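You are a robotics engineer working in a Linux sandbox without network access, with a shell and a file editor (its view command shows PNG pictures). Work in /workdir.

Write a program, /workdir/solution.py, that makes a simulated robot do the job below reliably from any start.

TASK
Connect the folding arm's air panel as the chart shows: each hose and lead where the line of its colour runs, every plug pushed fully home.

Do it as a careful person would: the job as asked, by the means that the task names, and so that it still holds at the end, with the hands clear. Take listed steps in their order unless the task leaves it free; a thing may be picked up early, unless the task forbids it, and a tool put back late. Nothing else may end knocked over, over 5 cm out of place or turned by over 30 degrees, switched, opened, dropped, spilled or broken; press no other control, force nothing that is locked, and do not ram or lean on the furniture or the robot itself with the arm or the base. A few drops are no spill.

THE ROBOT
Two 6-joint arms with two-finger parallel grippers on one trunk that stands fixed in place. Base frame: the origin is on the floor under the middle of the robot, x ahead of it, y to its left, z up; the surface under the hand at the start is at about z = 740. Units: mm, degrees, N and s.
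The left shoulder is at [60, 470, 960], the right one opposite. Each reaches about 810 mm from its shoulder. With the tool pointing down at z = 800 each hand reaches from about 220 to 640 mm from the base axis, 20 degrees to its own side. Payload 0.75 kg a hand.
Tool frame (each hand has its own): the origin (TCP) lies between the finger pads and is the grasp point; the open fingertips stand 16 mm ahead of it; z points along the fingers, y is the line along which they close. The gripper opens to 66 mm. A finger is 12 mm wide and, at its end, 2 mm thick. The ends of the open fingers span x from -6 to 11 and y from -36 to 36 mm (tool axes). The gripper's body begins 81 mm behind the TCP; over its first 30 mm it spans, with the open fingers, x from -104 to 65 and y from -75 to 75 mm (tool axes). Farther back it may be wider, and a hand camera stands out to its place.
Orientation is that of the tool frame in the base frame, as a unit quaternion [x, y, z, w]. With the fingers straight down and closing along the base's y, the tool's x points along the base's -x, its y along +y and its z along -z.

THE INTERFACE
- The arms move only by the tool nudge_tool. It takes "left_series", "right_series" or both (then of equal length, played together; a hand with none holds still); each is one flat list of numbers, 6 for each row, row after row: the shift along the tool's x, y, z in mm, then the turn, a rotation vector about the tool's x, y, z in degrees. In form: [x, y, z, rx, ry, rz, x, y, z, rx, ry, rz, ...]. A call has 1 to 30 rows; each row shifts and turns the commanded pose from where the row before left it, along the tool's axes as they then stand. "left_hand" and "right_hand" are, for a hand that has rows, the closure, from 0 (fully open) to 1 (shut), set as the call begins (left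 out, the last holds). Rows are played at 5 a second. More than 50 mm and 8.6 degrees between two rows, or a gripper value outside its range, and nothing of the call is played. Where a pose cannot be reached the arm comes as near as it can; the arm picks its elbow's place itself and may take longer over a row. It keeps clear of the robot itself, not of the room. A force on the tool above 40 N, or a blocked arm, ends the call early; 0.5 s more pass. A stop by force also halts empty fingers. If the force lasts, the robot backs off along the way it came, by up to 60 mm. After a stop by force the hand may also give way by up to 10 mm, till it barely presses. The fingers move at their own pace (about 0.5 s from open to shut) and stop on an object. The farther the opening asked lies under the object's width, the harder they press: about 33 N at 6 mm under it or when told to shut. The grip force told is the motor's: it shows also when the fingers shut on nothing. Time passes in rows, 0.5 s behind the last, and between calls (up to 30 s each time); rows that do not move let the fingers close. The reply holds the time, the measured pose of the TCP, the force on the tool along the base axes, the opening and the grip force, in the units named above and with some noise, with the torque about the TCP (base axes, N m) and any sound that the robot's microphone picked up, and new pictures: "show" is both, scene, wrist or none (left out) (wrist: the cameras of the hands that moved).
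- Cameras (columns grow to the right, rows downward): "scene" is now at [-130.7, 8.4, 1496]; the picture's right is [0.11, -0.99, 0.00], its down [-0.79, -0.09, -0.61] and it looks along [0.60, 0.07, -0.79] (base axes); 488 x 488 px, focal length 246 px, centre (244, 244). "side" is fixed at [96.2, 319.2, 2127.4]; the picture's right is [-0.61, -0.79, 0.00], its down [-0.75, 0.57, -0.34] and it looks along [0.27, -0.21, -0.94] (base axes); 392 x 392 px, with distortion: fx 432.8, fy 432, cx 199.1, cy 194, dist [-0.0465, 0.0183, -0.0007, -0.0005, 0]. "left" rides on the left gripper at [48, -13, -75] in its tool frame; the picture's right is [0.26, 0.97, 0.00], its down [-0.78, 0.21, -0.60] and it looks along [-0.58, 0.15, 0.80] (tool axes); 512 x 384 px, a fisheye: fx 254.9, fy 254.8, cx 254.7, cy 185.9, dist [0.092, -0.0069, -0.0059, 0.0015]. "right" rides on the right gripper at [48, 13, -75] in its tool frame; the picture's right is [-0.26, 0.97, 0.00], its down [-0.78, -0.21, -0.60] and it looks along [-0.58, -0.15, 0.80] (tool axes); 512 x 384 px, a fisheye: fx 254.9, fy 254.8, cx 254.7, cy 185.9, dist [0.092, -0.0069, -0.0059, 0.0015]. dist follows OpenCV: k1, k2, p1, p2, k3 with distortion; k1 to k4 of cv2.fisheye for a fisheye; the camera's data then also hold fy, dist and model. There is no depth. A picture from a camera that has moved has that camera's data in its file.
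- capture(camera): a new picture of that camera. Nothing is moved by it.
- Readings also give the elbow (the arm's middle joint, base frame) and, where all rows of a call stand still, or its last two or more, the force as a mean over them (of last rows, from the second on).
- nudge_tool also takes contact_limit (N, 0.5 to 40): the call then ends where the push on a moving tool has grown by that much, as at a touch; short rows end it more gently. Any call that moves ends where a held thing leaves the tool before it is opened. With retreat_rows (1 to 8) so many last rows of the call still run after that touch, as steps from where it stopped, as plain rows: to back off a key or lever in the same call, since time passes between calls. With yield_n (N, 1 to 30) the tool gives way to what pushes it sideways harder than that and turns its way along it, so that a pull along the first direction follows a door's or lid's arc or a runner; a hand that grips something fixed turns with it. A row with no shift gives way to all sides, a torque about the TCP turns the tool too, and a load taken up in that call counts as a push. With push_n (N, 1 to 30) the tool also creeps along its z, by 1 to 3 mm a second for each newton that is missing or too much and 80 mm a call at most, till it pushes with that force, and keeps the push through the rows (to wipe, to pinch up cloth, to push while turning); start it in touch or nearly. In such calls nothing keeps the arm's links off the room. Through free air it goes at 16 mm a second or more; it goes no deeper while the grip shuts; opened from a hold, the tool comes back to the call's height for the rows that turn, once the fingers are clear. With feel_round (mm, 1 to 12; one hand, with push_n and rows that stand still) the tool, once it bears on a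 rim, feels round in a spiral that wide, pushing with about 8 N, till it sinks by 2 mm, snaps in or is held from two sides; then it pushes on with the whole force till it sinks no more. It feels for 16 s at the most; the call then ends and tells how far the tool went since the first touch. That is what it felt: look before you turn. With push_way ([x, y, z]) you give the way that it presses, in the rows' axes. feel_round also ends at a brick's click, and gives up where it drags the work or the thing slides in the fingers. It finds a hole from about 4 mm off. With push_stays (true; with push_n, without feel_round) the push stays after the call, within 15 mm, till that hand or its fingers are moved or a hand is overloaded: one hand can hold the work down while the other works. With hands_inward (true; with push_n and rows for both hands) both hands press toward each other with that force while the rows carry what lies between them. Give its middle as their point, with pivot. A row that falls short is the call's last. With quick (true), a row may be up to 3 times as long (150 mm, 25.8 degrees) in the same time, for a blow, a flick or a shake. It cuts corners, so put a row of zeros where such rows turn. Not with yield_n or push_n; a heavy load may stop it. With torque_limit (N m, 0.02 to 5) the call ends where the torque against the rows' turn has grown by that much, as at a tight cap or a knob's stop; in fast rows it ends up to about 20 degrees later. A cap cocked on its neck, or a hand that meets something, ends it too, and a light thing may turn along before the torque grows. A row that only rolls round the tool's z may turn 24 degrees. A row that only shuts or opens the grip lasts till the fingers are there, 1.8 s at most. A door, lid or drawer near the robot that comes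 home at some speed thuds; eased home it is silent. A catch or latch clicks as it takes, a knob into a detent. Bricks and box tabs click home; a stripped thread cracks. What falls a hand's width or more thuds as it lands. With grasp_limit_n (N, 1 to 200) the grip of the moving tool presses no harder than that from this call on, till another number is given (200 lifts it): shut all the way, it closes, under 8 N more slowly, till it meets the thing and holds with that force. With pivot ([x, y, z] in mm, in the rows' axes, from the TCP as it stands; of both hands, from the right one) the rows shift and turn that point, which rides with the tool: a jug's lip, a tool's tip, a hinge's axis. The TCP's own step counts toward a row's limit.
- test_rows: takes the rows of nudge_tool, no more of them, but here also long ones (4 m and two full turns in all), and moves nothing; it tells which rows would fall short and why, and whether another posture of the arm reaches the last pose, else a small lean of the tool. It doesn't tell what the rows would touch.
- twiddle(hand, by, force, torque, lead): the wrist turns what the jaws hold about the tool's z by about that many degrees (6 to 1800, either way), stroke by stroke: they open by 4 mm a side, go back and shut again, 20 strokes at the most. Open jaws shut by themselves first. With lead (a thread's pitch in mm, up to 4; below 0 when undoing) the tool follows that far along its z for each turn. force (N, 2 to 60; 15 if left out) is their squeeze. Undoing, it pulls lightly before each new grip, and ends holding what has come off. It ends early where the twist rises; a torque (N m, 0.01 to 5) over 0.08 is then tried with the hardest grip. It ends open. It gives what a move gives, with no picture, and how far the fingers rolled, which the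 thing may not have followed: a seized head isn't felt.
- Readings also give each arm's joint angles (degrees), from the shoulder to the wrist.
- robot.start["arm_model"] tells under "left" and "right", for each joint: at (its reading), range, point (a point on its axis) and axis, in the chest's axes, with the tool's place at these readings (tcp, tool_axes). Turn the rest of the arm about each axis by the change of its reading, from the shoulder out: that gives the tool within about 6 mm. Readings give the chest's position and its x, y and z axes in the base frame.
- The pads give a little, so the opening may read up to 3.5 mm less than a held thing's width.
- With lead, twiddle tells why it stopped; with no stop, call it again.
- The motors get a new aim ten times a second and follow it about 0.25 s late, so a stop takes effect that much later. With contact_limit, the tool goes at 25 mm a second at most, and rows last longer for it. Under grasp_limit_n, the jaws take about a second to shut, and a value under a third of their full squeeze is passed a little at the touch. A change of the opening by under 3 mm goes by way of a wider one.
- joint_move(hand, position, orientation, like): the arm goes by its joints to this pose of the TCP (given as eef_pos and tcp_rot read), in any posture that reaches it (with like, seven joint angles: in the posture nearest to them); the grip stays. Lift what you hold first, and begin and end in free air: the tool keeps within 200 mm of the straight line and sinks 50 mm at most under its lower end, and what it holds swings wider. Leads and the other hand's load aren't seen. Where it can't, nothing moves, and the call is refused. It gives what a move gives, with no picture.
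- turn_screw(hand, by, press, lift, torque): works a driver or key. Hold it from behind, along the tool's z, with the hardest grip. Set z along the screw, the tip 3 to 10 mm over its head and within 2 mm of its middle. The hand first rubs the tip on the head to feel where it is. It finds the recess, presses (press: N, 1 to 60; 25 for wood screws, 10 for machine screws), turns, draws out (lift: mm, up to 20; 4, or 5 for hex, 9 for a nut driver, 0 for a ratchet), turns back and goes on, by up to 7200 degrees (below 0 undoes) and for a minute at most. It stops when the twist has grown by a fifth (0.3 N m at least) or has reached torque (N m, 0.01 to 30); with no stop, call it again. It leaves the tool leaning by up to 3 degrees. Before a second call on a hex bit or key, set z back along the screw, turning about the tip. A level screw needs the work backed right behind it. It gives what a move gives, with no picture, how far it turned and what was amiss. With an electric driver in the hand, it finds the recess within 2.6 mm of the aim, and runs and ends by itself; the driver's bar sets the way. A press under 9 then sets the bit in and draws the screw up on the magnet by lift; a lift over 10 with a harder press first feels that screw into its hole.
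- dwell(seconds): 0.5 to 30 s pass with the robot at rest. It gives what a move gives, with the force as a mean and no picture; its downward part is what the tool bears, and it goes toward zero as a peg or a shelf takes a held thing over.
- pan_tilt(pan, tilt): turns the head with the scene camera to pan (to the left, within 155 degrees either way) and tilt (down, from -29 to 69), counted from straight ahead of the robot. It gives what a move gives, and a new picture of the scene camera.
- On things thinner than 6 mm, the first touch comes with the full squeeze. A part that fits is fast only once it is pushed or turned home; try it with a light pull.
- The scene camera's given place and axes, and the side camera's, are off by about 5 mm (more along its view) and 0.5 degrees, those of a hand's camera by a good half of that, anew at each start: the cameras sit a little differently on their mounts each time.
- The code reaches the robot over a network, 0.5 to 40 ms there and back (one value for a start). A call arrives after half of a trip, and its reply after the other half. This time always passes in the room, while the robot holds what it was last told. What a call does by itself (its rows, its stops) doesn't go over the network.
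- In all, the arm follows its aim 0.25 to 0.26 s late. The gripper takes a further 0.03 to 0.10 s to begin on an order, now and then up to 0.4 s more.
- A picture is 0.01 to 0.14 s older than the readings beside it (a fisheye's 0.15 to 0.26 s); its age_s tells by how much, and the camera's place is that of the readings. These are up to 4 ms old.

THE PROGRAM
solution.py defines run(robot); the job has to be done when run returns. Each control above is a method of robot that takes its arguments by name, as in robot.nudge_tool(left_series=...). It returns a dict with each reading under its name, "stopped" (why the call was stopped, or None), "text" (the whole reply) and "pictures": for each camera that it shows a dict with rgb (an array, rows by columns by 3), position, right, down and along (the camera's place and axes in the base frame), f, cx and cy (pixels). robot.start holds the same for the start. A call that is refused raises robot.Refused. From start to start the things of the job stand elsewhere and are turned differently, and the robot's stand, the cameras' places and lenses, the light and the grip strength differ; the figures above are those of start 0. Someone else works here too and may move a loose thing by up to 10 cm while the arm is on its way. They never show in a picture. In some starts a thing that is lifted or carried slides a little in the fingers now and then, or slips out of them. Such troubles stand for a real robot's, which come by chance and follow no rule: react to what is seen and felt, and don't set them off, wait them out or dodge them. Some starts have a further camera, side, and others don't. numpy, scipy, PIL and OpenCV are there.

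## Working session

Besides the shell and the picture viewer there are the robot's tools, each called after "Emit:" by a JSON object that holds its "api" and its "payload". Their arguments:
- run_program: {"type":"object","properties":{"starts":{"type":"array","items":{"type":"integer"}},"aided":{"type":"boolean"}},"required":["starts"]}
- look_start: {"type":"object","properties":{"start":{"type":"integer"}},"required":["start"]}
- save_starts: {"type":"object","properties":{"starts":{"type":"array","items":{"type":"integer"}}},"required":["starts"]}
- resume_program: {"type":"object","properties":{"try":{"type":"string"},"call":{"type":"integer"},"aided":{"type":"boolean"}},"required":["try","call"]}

Start 0 reads:
t: 0.0
left_eef_pos: [359.7, 372.5, 994.2]
left_tcp_rot: [0.0, 1.0, 0.001, -0.004]
left_contact_force: [-0.3, 0.0, -0.1]
left_torque: [0.01, 0.0, 0.0]
left_opening: 66.0
left_grasp_force: 0.0
left_joint angles: [17.9, -6.4, 0.0, 110.0, 0.1, 76.9, 17.8]
left_elbow: [84.9, 461.9, 1265.0]
right_eef_pos: [351.2, -42.6, 969.5]
right_tcp_rot: [-0.001, 1.0, -0.007, -0.003]
right_contact_force: [0.8, 1.5, -0.2]
right_torque: [0.0, -0.02, 0.0]
right_opening: 66.0
right_grasp_force: 0.0
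right_joint angles: [55.8, 34.9, 0.0, 55.6, -0.1, 90.4, 55.7]
right_elbow: [183.9, -287.8, 1171.9]
chest position: [-0.1, -0.1, 959.9]
chest axes: [[1.0, 0.0, 0.0], [0.0, 1.0, 0.0], [0.0, 0.0, 1.0]]
head pan, tilt: [6.3, 52.5]
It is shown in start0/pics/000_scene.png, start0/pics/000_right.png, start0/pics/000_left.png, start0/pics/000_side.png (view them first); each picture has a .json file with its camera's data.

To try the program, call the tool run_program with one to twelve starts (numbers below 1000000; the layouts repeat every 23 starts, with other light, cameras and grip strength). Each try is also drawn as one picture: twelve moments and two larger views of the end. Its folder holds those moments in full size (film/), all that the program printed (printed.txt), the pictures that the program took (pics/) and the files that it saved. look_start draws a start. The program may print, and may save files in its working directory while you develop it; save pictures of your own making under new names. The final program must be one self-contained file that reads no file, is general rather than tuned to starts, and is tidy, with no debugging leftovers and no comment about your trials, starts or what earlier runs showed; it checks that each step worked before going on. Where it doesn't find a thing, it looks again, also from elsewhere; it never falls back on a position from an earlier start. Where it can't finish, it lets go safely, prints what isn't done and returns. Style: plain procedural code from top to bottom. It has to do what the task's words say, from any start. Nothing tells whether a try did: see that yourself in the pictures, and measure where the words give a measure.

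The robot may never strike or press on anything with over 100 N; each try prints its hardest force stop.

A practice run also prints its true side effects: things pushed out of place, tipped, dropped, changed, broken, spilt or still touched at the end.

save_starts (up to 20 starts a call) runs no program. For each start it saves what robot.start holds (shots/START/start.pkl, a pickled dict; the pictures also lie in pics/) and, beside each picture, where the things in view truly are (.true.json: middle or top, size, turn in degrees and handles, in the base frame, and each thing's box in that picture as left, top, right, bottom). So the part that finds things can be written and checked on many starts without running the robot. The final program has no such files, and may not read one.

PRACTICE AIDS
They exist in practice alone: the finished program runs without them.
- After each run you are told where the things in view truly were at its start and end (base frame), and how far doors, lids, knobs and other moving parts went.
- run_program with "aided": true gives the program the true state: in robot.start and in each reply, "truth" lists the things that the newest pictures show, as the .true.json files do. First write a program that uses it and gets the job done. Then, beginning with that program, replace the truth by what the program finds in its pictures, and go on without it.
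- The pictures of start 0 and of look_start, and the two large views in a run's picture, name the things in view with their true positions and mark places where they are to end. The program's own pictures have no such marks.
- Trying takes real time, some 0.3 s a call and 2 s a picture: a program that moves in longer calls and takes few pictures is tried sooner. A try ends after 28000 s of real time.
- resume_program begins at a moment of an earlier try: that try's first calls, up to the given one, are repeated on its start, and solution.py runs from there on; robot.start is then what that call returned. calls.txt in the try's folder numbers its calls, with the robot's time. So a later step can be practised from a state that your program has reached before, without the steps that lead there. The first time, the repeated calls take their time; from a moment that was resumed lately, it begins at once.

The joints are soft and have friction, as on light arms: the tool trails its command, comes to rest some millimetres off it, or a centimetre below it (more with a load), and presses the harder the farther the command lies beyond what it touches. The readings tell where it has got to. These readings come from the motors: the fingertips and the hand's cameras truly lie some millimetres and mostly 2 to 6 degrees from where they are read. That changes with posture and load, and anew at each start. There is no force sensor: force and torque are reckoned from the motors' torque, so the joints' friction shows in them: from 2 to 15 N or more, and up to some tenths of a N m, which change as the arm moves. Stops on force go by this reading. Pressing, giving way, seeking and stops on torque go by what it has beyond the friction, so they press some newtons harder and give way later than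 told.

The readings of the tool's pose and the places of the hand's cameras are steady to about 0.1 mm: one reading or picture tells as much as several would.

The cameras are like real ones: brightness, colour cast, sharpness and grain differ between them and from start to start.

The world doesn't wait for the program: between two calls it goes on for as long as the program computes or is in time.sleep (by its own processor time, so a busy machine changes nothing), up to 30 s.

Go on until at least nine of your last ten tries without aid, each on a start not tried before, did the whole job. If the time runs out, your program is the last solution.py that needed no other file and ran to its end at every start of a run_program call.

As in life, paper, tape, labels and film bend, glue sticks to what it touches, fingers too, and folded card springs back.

```bash
cd /workdir; ls -laR . | head -100; cat start0/pics/*.json; nproc; free -g; python3 --version
```

```text
.:
total 16
drwxr-xr-x  4 agent agent 4096 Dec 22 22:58 .
drwxr-xr-x 22 root  root  4096 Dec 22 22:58 ..
drwxr-xr-x  2 agent agent 4096 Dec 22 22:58 pics
drwxr-xr-x  3 agent agent 4096 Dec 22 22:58 start0

./pics:
total 8
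drwxr-xr-x 2 agent agent 4096 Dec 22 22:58 .
drwxr-xr-x 4 agent agent 4096 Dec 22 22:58 ..

./start0:
total 12
drwxr-xr-x 3 agent agent 4096 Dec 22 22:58 .
drwxr-xr-x 4 agent agent 4096 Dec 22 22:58 ..
drwxr-xr-x 2 agent agent 4096 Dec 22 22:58 pics

./start0/pics:
total 1140
drwxr-xr-x 2 agent agent   4096 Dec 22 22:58 .
drwxr-xr-x 3 agent agent   4096 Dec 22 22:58 ..
-rw-r--r-- 1 agent agent    271 Jan  1  1970 000_left.json
-rw-r--r-- 1 agent agent 285434 Jan  1  1970 000_left.png
-rw-r--r-- 1 agent agent    274 Jan  1  1970 000_right.json
-rw-r--r-- 1 agent agent 311172 Jan  1  1970 000_right.png
-rw-r--r-- 1 agent agent    193 Jan  1  1970 000_scene.json
-rw-r--r-- 1 agent agent 307526 Jan  1  1970 000_scene.png
-rw-r--r-- 1 agent agent    276 Jan  1  1970 000_side.json
-rw-r--r-- 1 agent agent 231547 Jan  1  1970 000_side.png
{"position": [312.9, 360.1, 1069.3], "right": [-0.2574, 0.9663, 0.004], "down": [0.7819, 0.2058, 0.5885], "along": [0.5678, 0.1546, -0.8085], "f": 254.9, "cx": 254.7, "cy": 185.9, "fy": 254.8, "dist": [0.092, -0.0069, -0.0059, 0.0015], "model": "fisheye", "age_s": 0.207}{"position": [303.4, -29.8, 1044.5], "right": [0.2528, 0.9674, -0.0149], "down": [0.7817, -0.1951, 0.5923], "along": [0.5701, -0.1613, -0.8056], "f": 254.9, "cx": 254.7, "cy": 185.9, "fy": 254.8, "dist": [0.092, -0.0069, -0.0059, 0.0015], "model": "fisheye", "age_s": 0.169}{"position": [-130.7, 8.4, 1496.0], "right": [0.109, -0.994, 0.0], "down": [-0.7889, -0.0865, -0.6084], "along": [0.6048, 0.0663, -0.7936], "f": 246.4, "cx": 244.0, "cy": 244.0, "age_s": 0.053}{"position": [96.2, 319.2, 2127.4], "right": [-0.6078, -0.7941, 0.0], "down": [-0.7465, 0.5714, -0.3409], "along": [0.2707, -0.2072, -0.9401], "f": 432.8, "cx": 199.1, "cy": 194.0, "fy": 432.0, "dist": [-0.0465, 0.0183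, -0.0007, -0.0005, 0], "model": "radial", "age_s": 0.031}2
               total        used        free      shared  buff/cache   available
Mem:               3           0           3           0           0           3
Swap:              0           0           0
Python 3.13.15
```

View /workdir/start0/pics/000_scene.png

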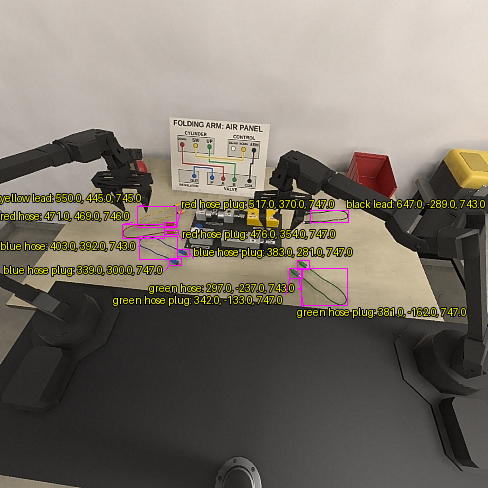

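View /workdir/start0/pics/000_right.png

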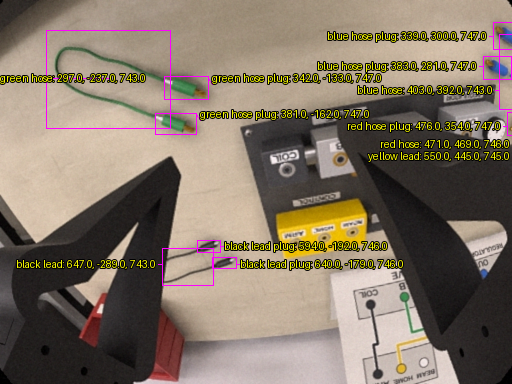

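View /workdir/start0/pics/000_left.png

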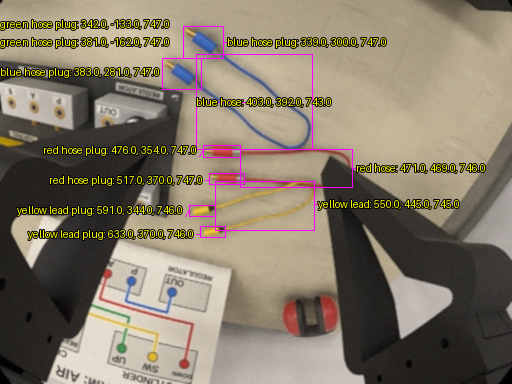

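View /workdir/start0/pics/000_side.png

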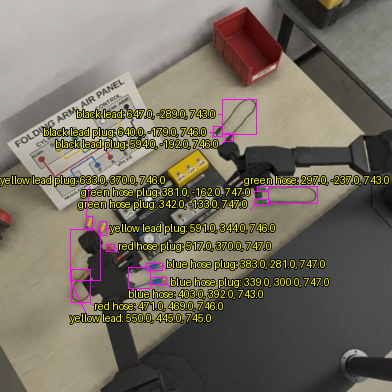

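Emit:
{"api": "save_starts", "payload": {"starts": [0,1,2,3,4,5,6,7,8,9,10,11,12,13,14,15,16,17,18,19]}}

```text
shots/0: start.pkl, pics/000_scene.true.json, pics/000_right.true.json, pics/000_left.true.json, pics/000_side.true.json
shots/1: start.pkl, pics/000_scene.true.json, pics/000_right.true.json, pics/000_left.true.json, pics/000_side.true.json
shots/2: start.pkl, pics/000_scene.true.json, pics/000_right.true.json, pics/000_left.true.json, pics/000_side.true.json
shots/3: start.pkl, pics/000_scene.true.json, pics/000_right.true.json, pics/000_left.true.json, pics/000_side.true.json
shots/4: start.pkl, pics/000_scene.true.json, pics/000_right.true.json, pics/000_left.true.json, pics/000_side.true.json
shots/5: start.pkl, pics/000_scene.true.json, pics/000_right.true.json, pics/000_left.true.json, pics/000_side.true.json
shots/6: start.pkl, pics/000_scene.true.json, pics/000_right.true.json, pics/000_left.true.json, pics/000_side.true.json
shots/7: start.pkl, pics/000_scene.true.json, pics/000_right.true.json, pics/000_left.true.json, pics/000_side.true.json
shots/8: start.pkl, pics/000_scene.true.json, pics/000_right.true.json, pics/000_left.true.json, pics/000_side.true.json
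shots/9: start.pkl, pics/000_scene.true.json, pics/000_right.true.json, pics/000_left.true.json, pics/000_side.true.json
shots/10: start.pkl, pics/000_scene.true.json, pics/000_right.true.json, pics/000_left.true.json, pics/000_side.true.json
shots/11: start.pkl, pics/000_scene.true.json, pics/000_right.true.json, pics/000_left.true.json, pics/000_side.true.json
shots/12: start.pkl, pics/000_scene.true.json, pics/000_right.true.json, pics/000_left.true.json, pics/000_side.true.json
shots/13: start.pkl, pics/000_scene.true.json, pics/000_right.true.json, pics/000_left.true.json, pics/000_side.true.json
shots/14: start.pkl, pics/000_scene.true.json, pics/000_right.true.json, pics/000_left.true.json, pics/000_side.true.json
shots/15: start.pkl, pics/000_scene.true.json, pics/000_right.true.json, pics/000_left.true.json, pics/000_side.true.json
shots/16: start.pkl, pics/000_scene.true.json, pics/000_right.true.json, pics/000_left.true.json, pics/000_side.true.json
shots/17: start.pkl, pics/000_scene.true.json, pics/000_right.true.json, pics/000_left.true.json, pics/000_side.true.json
shots/18: start.pkl, pics/000_scene.true.json, pics/000_right.true.json, pics/000_left.true.json, pics/000_side.true.json
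shots/19: start.pkl, pics/000_scene.true.json, pics/000_right.true.json, pics/000_left.true.json, pics/000_side.true.json
```

```bash
cd /workdir; ls -R shots | head -40; cat shots/0/pics/*scene*.true.json; pip list 2>/dev/null
```

```text
shots:
0
1
10
11
12
13
14
15
16
17
18
19
2
3
4
5
6
7
8
9

shots/0:
pics
start.pkl

shots/0/pics:
000_left.json
000_left.png
000_left.true.json
000_right.json
000_right.png
000_right.true.json
000_scene.json
000_scene.png
000_scene.true.json
000_side.json
000_side.png
000_side.true.json

{"time_s": 0.0, "things": [{"name": "blue hose", "centre": [403.0, 392.0, 743.0], "corners": [[348.0, 322.0, 747.0], [392.0, 303.0, 747.0], [445.0, 448.0, 742.0], [410.0, 461.0, 742.0]], "top_z": 748.0, "box": [139, 236, 177, 259]}, {"name": "blue hose plug", "centre": [339.0, 300.0, 747.0], "size": [15.0, 15.0, 52.0], "yaw": 150.0, "tilt": 90, "foot_top_z": [740.0, 755.0], "box": [169, 258, 181, 265]}, {"name": "blue hose plug", "centre": [383.0, 281.0, 747.0], "size": [15.0, 15.0, 52.0], "yaw": 149.0, "tilt": 90, "foot_top_z": [740.0, 755.0], "box": [177, 249, 189, 256]}, {"name": "red hose", "centre": [471.0, 469.0, 746.0], "corners": [[435.0, 530.0, 744.0], [471.0, 377.0, 747.0], [513.0, 393.0, 747.0], [468.0, 539.0, 750.0]], "top_z": 751.0, "box": [122, 224, 164, 238]}, {"name": "red hose plug", "centre": [476.0, 354.0, 747.0], "size": [15.0, 15.0, 52.0], "yaw": -168.0, "tilt": 90, "foot_top_z": [739.0, 756.0], "box": [164, 230, 178, 234]}, {"name": "red hose plug", "centre": [517.0, 370.0, 747.0], "size": [15.0, 15.0, 52.0], "yaw": -170.0, "tilt": 90, "foot_top_z": [739.0, 756.0], "box": [164, 222, 177, 226]}, {"name": "green hose", "centre": [297.0, -237.0, 743.0], "corners": [[241.0, -283.0, 742.0], [265.0, -301.0, 742.0], [367.0, -181.0, 747.0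], [328.0, -153.0, 747.0]], "top_z": 748.0, "box": [301, 268, 347, 305]}, {"name": "green hose plug", "centre": [342.0, -133.0, 747.0], "size": [15.0, 15.0, 52.0], "yaw": -32.0, "tilt": 90, "foot_top_z": [740.0, 755.0], "box": [289, 268, 302, 278]}, {"name": "green hose plug", "centre": [381.0, -162.0, 747.0], "size": [15.0, 15.0, 52.0], "yaw": -27.0, "tilt": 90, "foot_top_z": [740.0, 755.0], "box": [297, 260, 309, 269]}, {"name": "black lead", "centre": [647.0, -289.0, 743.0], "corners": [[600.0, -213.0, 746.0], [649.0, -362.0, 742.0], [679.0, -354.0, 742.0], [646.0, -200.0, 746.0]], "top_z": 747.0, "box": [310, 210, 348, 222]}, {"name": "black lead plug", "centre": [594.0, -192.0, 746.0], "size": [13.0, 13.0, 48.0], "yaw": 24.0, "tilt": 90, "foot_top_z": [740.0, 753.0]}, {"name": "black lead plug", "centre": [640.0, -179.0, 746.0], "size": [13.0, 13.0, 48.0], "yaw": 32.0, "tilt": 90, "foot_top_z": [740.0, 753.0]}, {"name": "yellow lead", "centre": [550.0, 445.0, 745.0], "corners": [[492.0, 488.0, 745.0], [579.0, 362.0, 746.0], [621.0, 388.0, 746.0], [520.0, 508.0, 742.0]], "top_z": 748.0, "box": [137, 206, 176, 227]}, {"name": "yellow lead plug", "centre": [591.0, 344.0, 746.0], "size": [13.0, 13.0, 48.0], "yaw": 34.0, "tilt": 90, "foot_top_z": [739.0, 754.0]}, {"name": "yellow lead plug", "centre": [633.0, 370.0, 746.0], "size": [13.0, 13.0, 48.0], "yaw": 35.0, "tilt": 90, "foot_top_z": [739.0, 754.0]}]}
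```

Emit:
{"api": "save_starts", "payload": {"starts": [20,21,22,23,24,25,26,27,28,29,30,31,32,33,34,35,36,37,38,39]}}

```text
shots/20: start.pkl, pics/000_scene.true.json, pics/000_right.true.json, pics/000_left.true.json, pics/000_side.true.json
shots/21: start.pkl, pics/000_scene.true.json, pics/000_right.true.json, pics/000_left.true.json, pics/000_side.true.json
shots/22: start.pkl, pics/000_scene.true.json, pics/000_right.true.json, pics/000_left.true.json, pics/000_side.true.json
shots/23: start.pkl, pics/000_scene.true.json, pics/000_right.true.json, pics/000_left.true.json, pics/000_side.true.json
shots/24: start.pkl, pics/000_scene.true.json, pics/000_right.true.json, pics/000_left.true.json, pics/000_side.true.json
shots/25: start.pkl, pics/000_scene.true.json, pics/000_right.true.json, pics/000_left.true.json, pics/000_side.true.json
shots/26: start.pkl, pics/000_scene.true.json, pics/000_right.true.json, pics/000_left.true.json, pics/000_side.true.json
shots/27: start.pkl, pics/000_scene.true.json, pics/000_right.true.json, pics/000_left.true.json, pics/000_side.true.json
shots/28: start.pkl, pics/000_scene.true.json, pics/000_right.true.json, pics/000_left.true.json, pics/000_side.true.json
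shots/29: start.pkl, pics/000_scene.true.json, pics/000_right.true.json, pics/000_left.true.json, pics/000_side.true.json
shots/30: start.pkl, pics/000_scene.true.json, pics/000_right.true.json, pics/000_left.true.json, pics/000_side.true.json
shots/31: start.pkl, pics/000_scene.true.json, pics/000_right.true.json, pics/000_left.true.json, pics/000_side.true.json
shots/32: start.pkl, pics/000_scene.true.json, pics/000_right.true.json, pics/000_left.true.json, pics/000_side.true.json
shots/33: start.pkl, pics/000_scene.true.json, pics/000_right.true.json, pics/000_left.true.json, pics/000_side.true.json
shots/34: start.pkl, pics/000_scene.true.json, pics/000_right.true.json, pics/000_left.true.json, pics/000_side.true.json
shots/35: start.pkl, pics/000_scene.true.json, pics/000_right.true.json, pics/000_left.true.json, pics/000_side.true.json
shots/36: start.pkl, pics/000_scene.true.json, pics/000_right.true.json, pics/000_left.true.json, pics/000_side.true.json
shots/37: start.pkl, pics/000_scene.true.json, pics/000_right.true.json, pics/000_left.true.json, pics/000_side.true.json
shots/38: start.pkl, pics/000_scene.true.json, pics/000_right.true.json, pics/000_left.true.json, pics/000_side.true.json
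shots/39: start.pkl, pics/000_scene.true.json, pics/000_right.true.json, pics/000_left.true.json, pics/000_side.true.json
```

```bash
cd /workdir; python3 -c "
import pickle, numpy as np, cv2, scipy, PIL
print(np.__version__, cv2.__version__, scipy.__version__, PIL.__version__)
s=pickle.load(open('shots/0/start.pkl','rb'))
for k,v in s.items():
    if k=='pictures':
        for c,p in v.items(): print(c,{a:(b if a!='rgb' else b.shape) for a,b in p.items()})
    else: print(k,':',v)
"
python3 -c "import matplotlib" ; python3 -c "import torch"; python3 -c "import sklearn"; python3 -c "import skimage"; which gcc g++ cc
mkdir -p v; python3 -c "
import cv2, numpy as np
ims=[]
for i in range(23):
    im=cv2.imread(f'shots/{i}/pics/000_scene.png')
    c=cv2.resize(im[90:340,70:420],None,fx=1.4,fy=1.4,interpolation=cv2.INTER_CUBIC)
    cv2.putText(c,str(i),(5,20),0,0.7,(0,0,255),2)
    ims.append(c)
ims.append(ims[0]*0)
for k in range(2):
    cv2.imwrite(f'v/m{k}.png',np.vstack([np.hstack(ims[k*12+r*3:k*12+r*3+3]) for r in range(4)]))
"
```

```text
2.3.5 4.12.0 1.16.1 12.3.0
stopped : None
text : t: 0.0
left_eef_pos: [359.7, 372.5, 994.2]
left_tcp_rot: [0.0, 1.0, 0.001, -0.004]
left_contact_force: [-0.3, 0.0, -0.1]
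left_torque: [0.01, 0.0, 0.0]
left_opening: 66.0
left_grasp_force: 0.0
left_joint angles: [17.9, -6.4, 0.0, 110.0, 0.1, 76.9, 17.8]
left_elbow: [84.9, 461.9, 1265.0]
right_eef_pos: [351.2, -42.6, 969.5]
right_tcp_rot: [-0.001, 1.0, -0.007, -0.003]
right_contact_force: [0.8, 1.5, -0.2]
right_torque: [0.0, -0.02, 0.0]
right_opening: 66.0
right_grasp_force: 0.0
right_joint angles: [55.8, 34.9, 0.0, 55.6, -0.1, 90.4, 55.7]
right_elbow: [183.9, -287.8, 1171.9]
chest position: [-0.1, -0.1, 959.9]
chest axes: [[1.0, 0.0, 0.0], [0.0, 1.0, 0.0], [0.0, 0.0, 1.0]]
head pan, tilt: [6.3, 52.5]
t : 0.0
left_eef_pos : [359.7, 372.5, 994.2]
left_tcp_rot : [0.0, 1.0, 0.001, -0.004]
left_contact_force : [-0.3, 0.0, -0.1]
left_torque : [0.01, 0.0, 0.0]
left_opening : 66.0
left_grasp_force : 0.0
left_joint angles : [17.9, -6.4, 0.0, 110.0, 0.1, 76.9, 17.8]
left_elbow : [84.9, 461.9, 1265.0]
right_eef_pos : [351.2, -42.6, 969.5]
right_tcp_rot : [-0.001, 1.0, -0.007, -0.003]
right_contact_force : [0.8, 1.5, -0.2]
right_torque : [0.0, -0.02, 0.0]
right_opening : 66.0
right_grasp_force : 0.0
right_joint angles : [55.8, 34.9, 0.0, 55.6, -0.1, 90.4, 55.7]
right_elbow : [183.9, -287.8, 1171.9]
chest position : [-0.1, -0.1, 959.9]
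chest axes : [[1.0, 0.0, 0.0], [0.0, 1.0, 0.0], [0.0, 0.0, 1.0]]
head pan, tilt : [6.3, 52.5]
scene {'position': array([-130.7,    8.4, 1496. ]), 'right': array([ 0.109, -0.994,  0.   ]), 'down': array([-0.7889, -0.0865, -0.6084]), 'along': array([ 0.6048,  0.0663, -0.7936]), 'f': 246.4, 'cx': 244.0, 'cy': 244.0, 'age_s': 0.053, 'rgb': (488, 488, 3)}
right {'position': array([ 303.4,  -29.8, 1044.5]), 'right': array([ 0.2528,  0.9674, -0.0149]), 'down': array([ 0.7817, -0.1951,  0.5923]), 'along': array([ 0.5701, -0.1613, -0.8056]), 'f': 254.9, 'cx': 254.7, 'cy': 185.9, 'fy': 254.8, 'dist': array([ 0.092 , -0.0069, -0.0059,  0.0015]), 'model': 'fisheye', 'age_s': 0.169, 'rgb': (384, 512, 3)}
left {'position': array([ 312.9,  360.1, 1069.3]), 'right': array([-0.2574,  0.9663,  0.004 ]), 'down': array([0.7819, 0.2058, 0.5885]), 'along': array([ 0.5678,  0.1546, -0.8085]), 'f': 254.9, 'cx': 254.7, 'cy': 185.9, 'fy': 254.8, 'dist': array([ 0.092 , -0.0069, -0.0059,  0.0015]), 'model': 'fisheye', 'age_s': 0.207, 'rgb': (384, 512, 3)}
side {'position': array([  96.2,  319.2, 2127.4]), 'right': array([-0.6078, -0.7941,  0.    ]), 'down': array([-0.7465,  0.5714, -0.3409]), 'along': array([ 0.2707, -0.2072, -0.9401]), 'f': 432.8, 'cx': 199.1, 'cy': 194.0, 'fy': 432.0, 'dist': array([-0.0465,  0.0183, -0.0007, -0.0005,  0.    ]), 'model': 'radial', 'age_s': 0.031, 'rgb': (392, 392, 3)}
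arm_model : {'left': {'at': [17.94, -6.39, 0.01, 110.05, 0.13, 76.91, 17.83], 'range': [[-175.0, 175.0], [-104.0, 70.0], [0.0, 0.0], [2.0, 178.0], [-175.0, 175.0], [-105.0, 126.0], [-175.0, 175.0]], 'point': [[60.0, 470.0, -48.0], [60.0, 470.0, 0.0], [60.0, 470.0, 0.0], [84.6, 462.1, 304.8], [269.5, 402.2, 257.5], [361.9, 372.3, 233.9], [360.8, 372.4, 129.2]], 'axis': [[0.0, 0.0, -1.0], [0.308, 0.9514, 0.0], [0.0, 0.0, 0.0], [0.308, 0.9514, 0.0], [-0.9245, 0.2993, 0.2362], [0.3075, 0.9515, -0.0022], [0.0102, -0.001, 0.9999]], 'slides': [False, False, False, False, False, False, False], 'tcp': [359.9, 372.5, 34.2], 'tool_axes': [[-1.0, 0.0005, 0.0094], [0.0005, 1.0, 0.0009], [-0.0094, 0.001, -1.0]]}, 'right': {'at': [55.78, 34.89, 0.0, 55.62, -0.06, 90.39, 55.67], 'range': [[-175.0, 175.0], [-104.0, 70.0], [0.0, 0.0], [2.0, 178.0], [-175.0, 175.0], [-105.0, 126.0], [-175.0, 175.0]], 'point': [[60.0, -470.0, -48.1], [60.0, -470.0, 0.0], [60.0, -470.0, 0.0], [184.0, -287.7, 212.0], [296.4, -122.3, 210.2], [352.7, -39.7, 209.3], [351.9, -41.1, 104.6]], 'axis': [[0.0, 0.0, 1.0], [-0.8269, 0.5624, 0.0], [0.0, 0.0, 0.0], [-0.8269, 0.5624, 0.0], [0.5624, 0.8268, -0.0089], [-0.8269, 0.5624, -0.0011], [-0.0079, -0.0136, -0.9999]], 'slides': [False, False, False, False, False, False, False], 'tcp': [351.2, -42.4, 9.6], 'tool_axes': [[-1.0, -0.0012, 0.0071], [-0.0013, 0.9999, -0.0136], [-0.0071, -0.0136, -0.9999]]}}Traceback (most recent call last):
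  File "<string>", line 1, in <module>
    import matplotlib
ModuleNotFoundError: No module named 'matplotlib'
Traceback (most recent call last):
  File "<string>", line 1, in <module>
    import torch
ModuleNotFoundError: No module named 'torch'
Traceback (most recent call last):
  File "<string>", line 1, in <module>
    import sklearn
ModuleNotFoundError: No module named 'sklearn'
Traceback (most recent call last):
  File "<string>", line 1, in <module>
    import skimage
ModuleNotFoundError: No module named 'skimage'
which: no gcc in (/usr/local/sbin:/usr/local/bin:/usr/sbin:/usr/bin:/sbin:/bin)
which: no g++ in (/usr/local/sbin:/usr/local/bin:/usr/sbin:/usr/bin:/sbin:/bin)
which: no cc in (/usr/local/sbin:/usr/local/bin:/usr/sbin:/usr/bin:/sbin:/bin)
```

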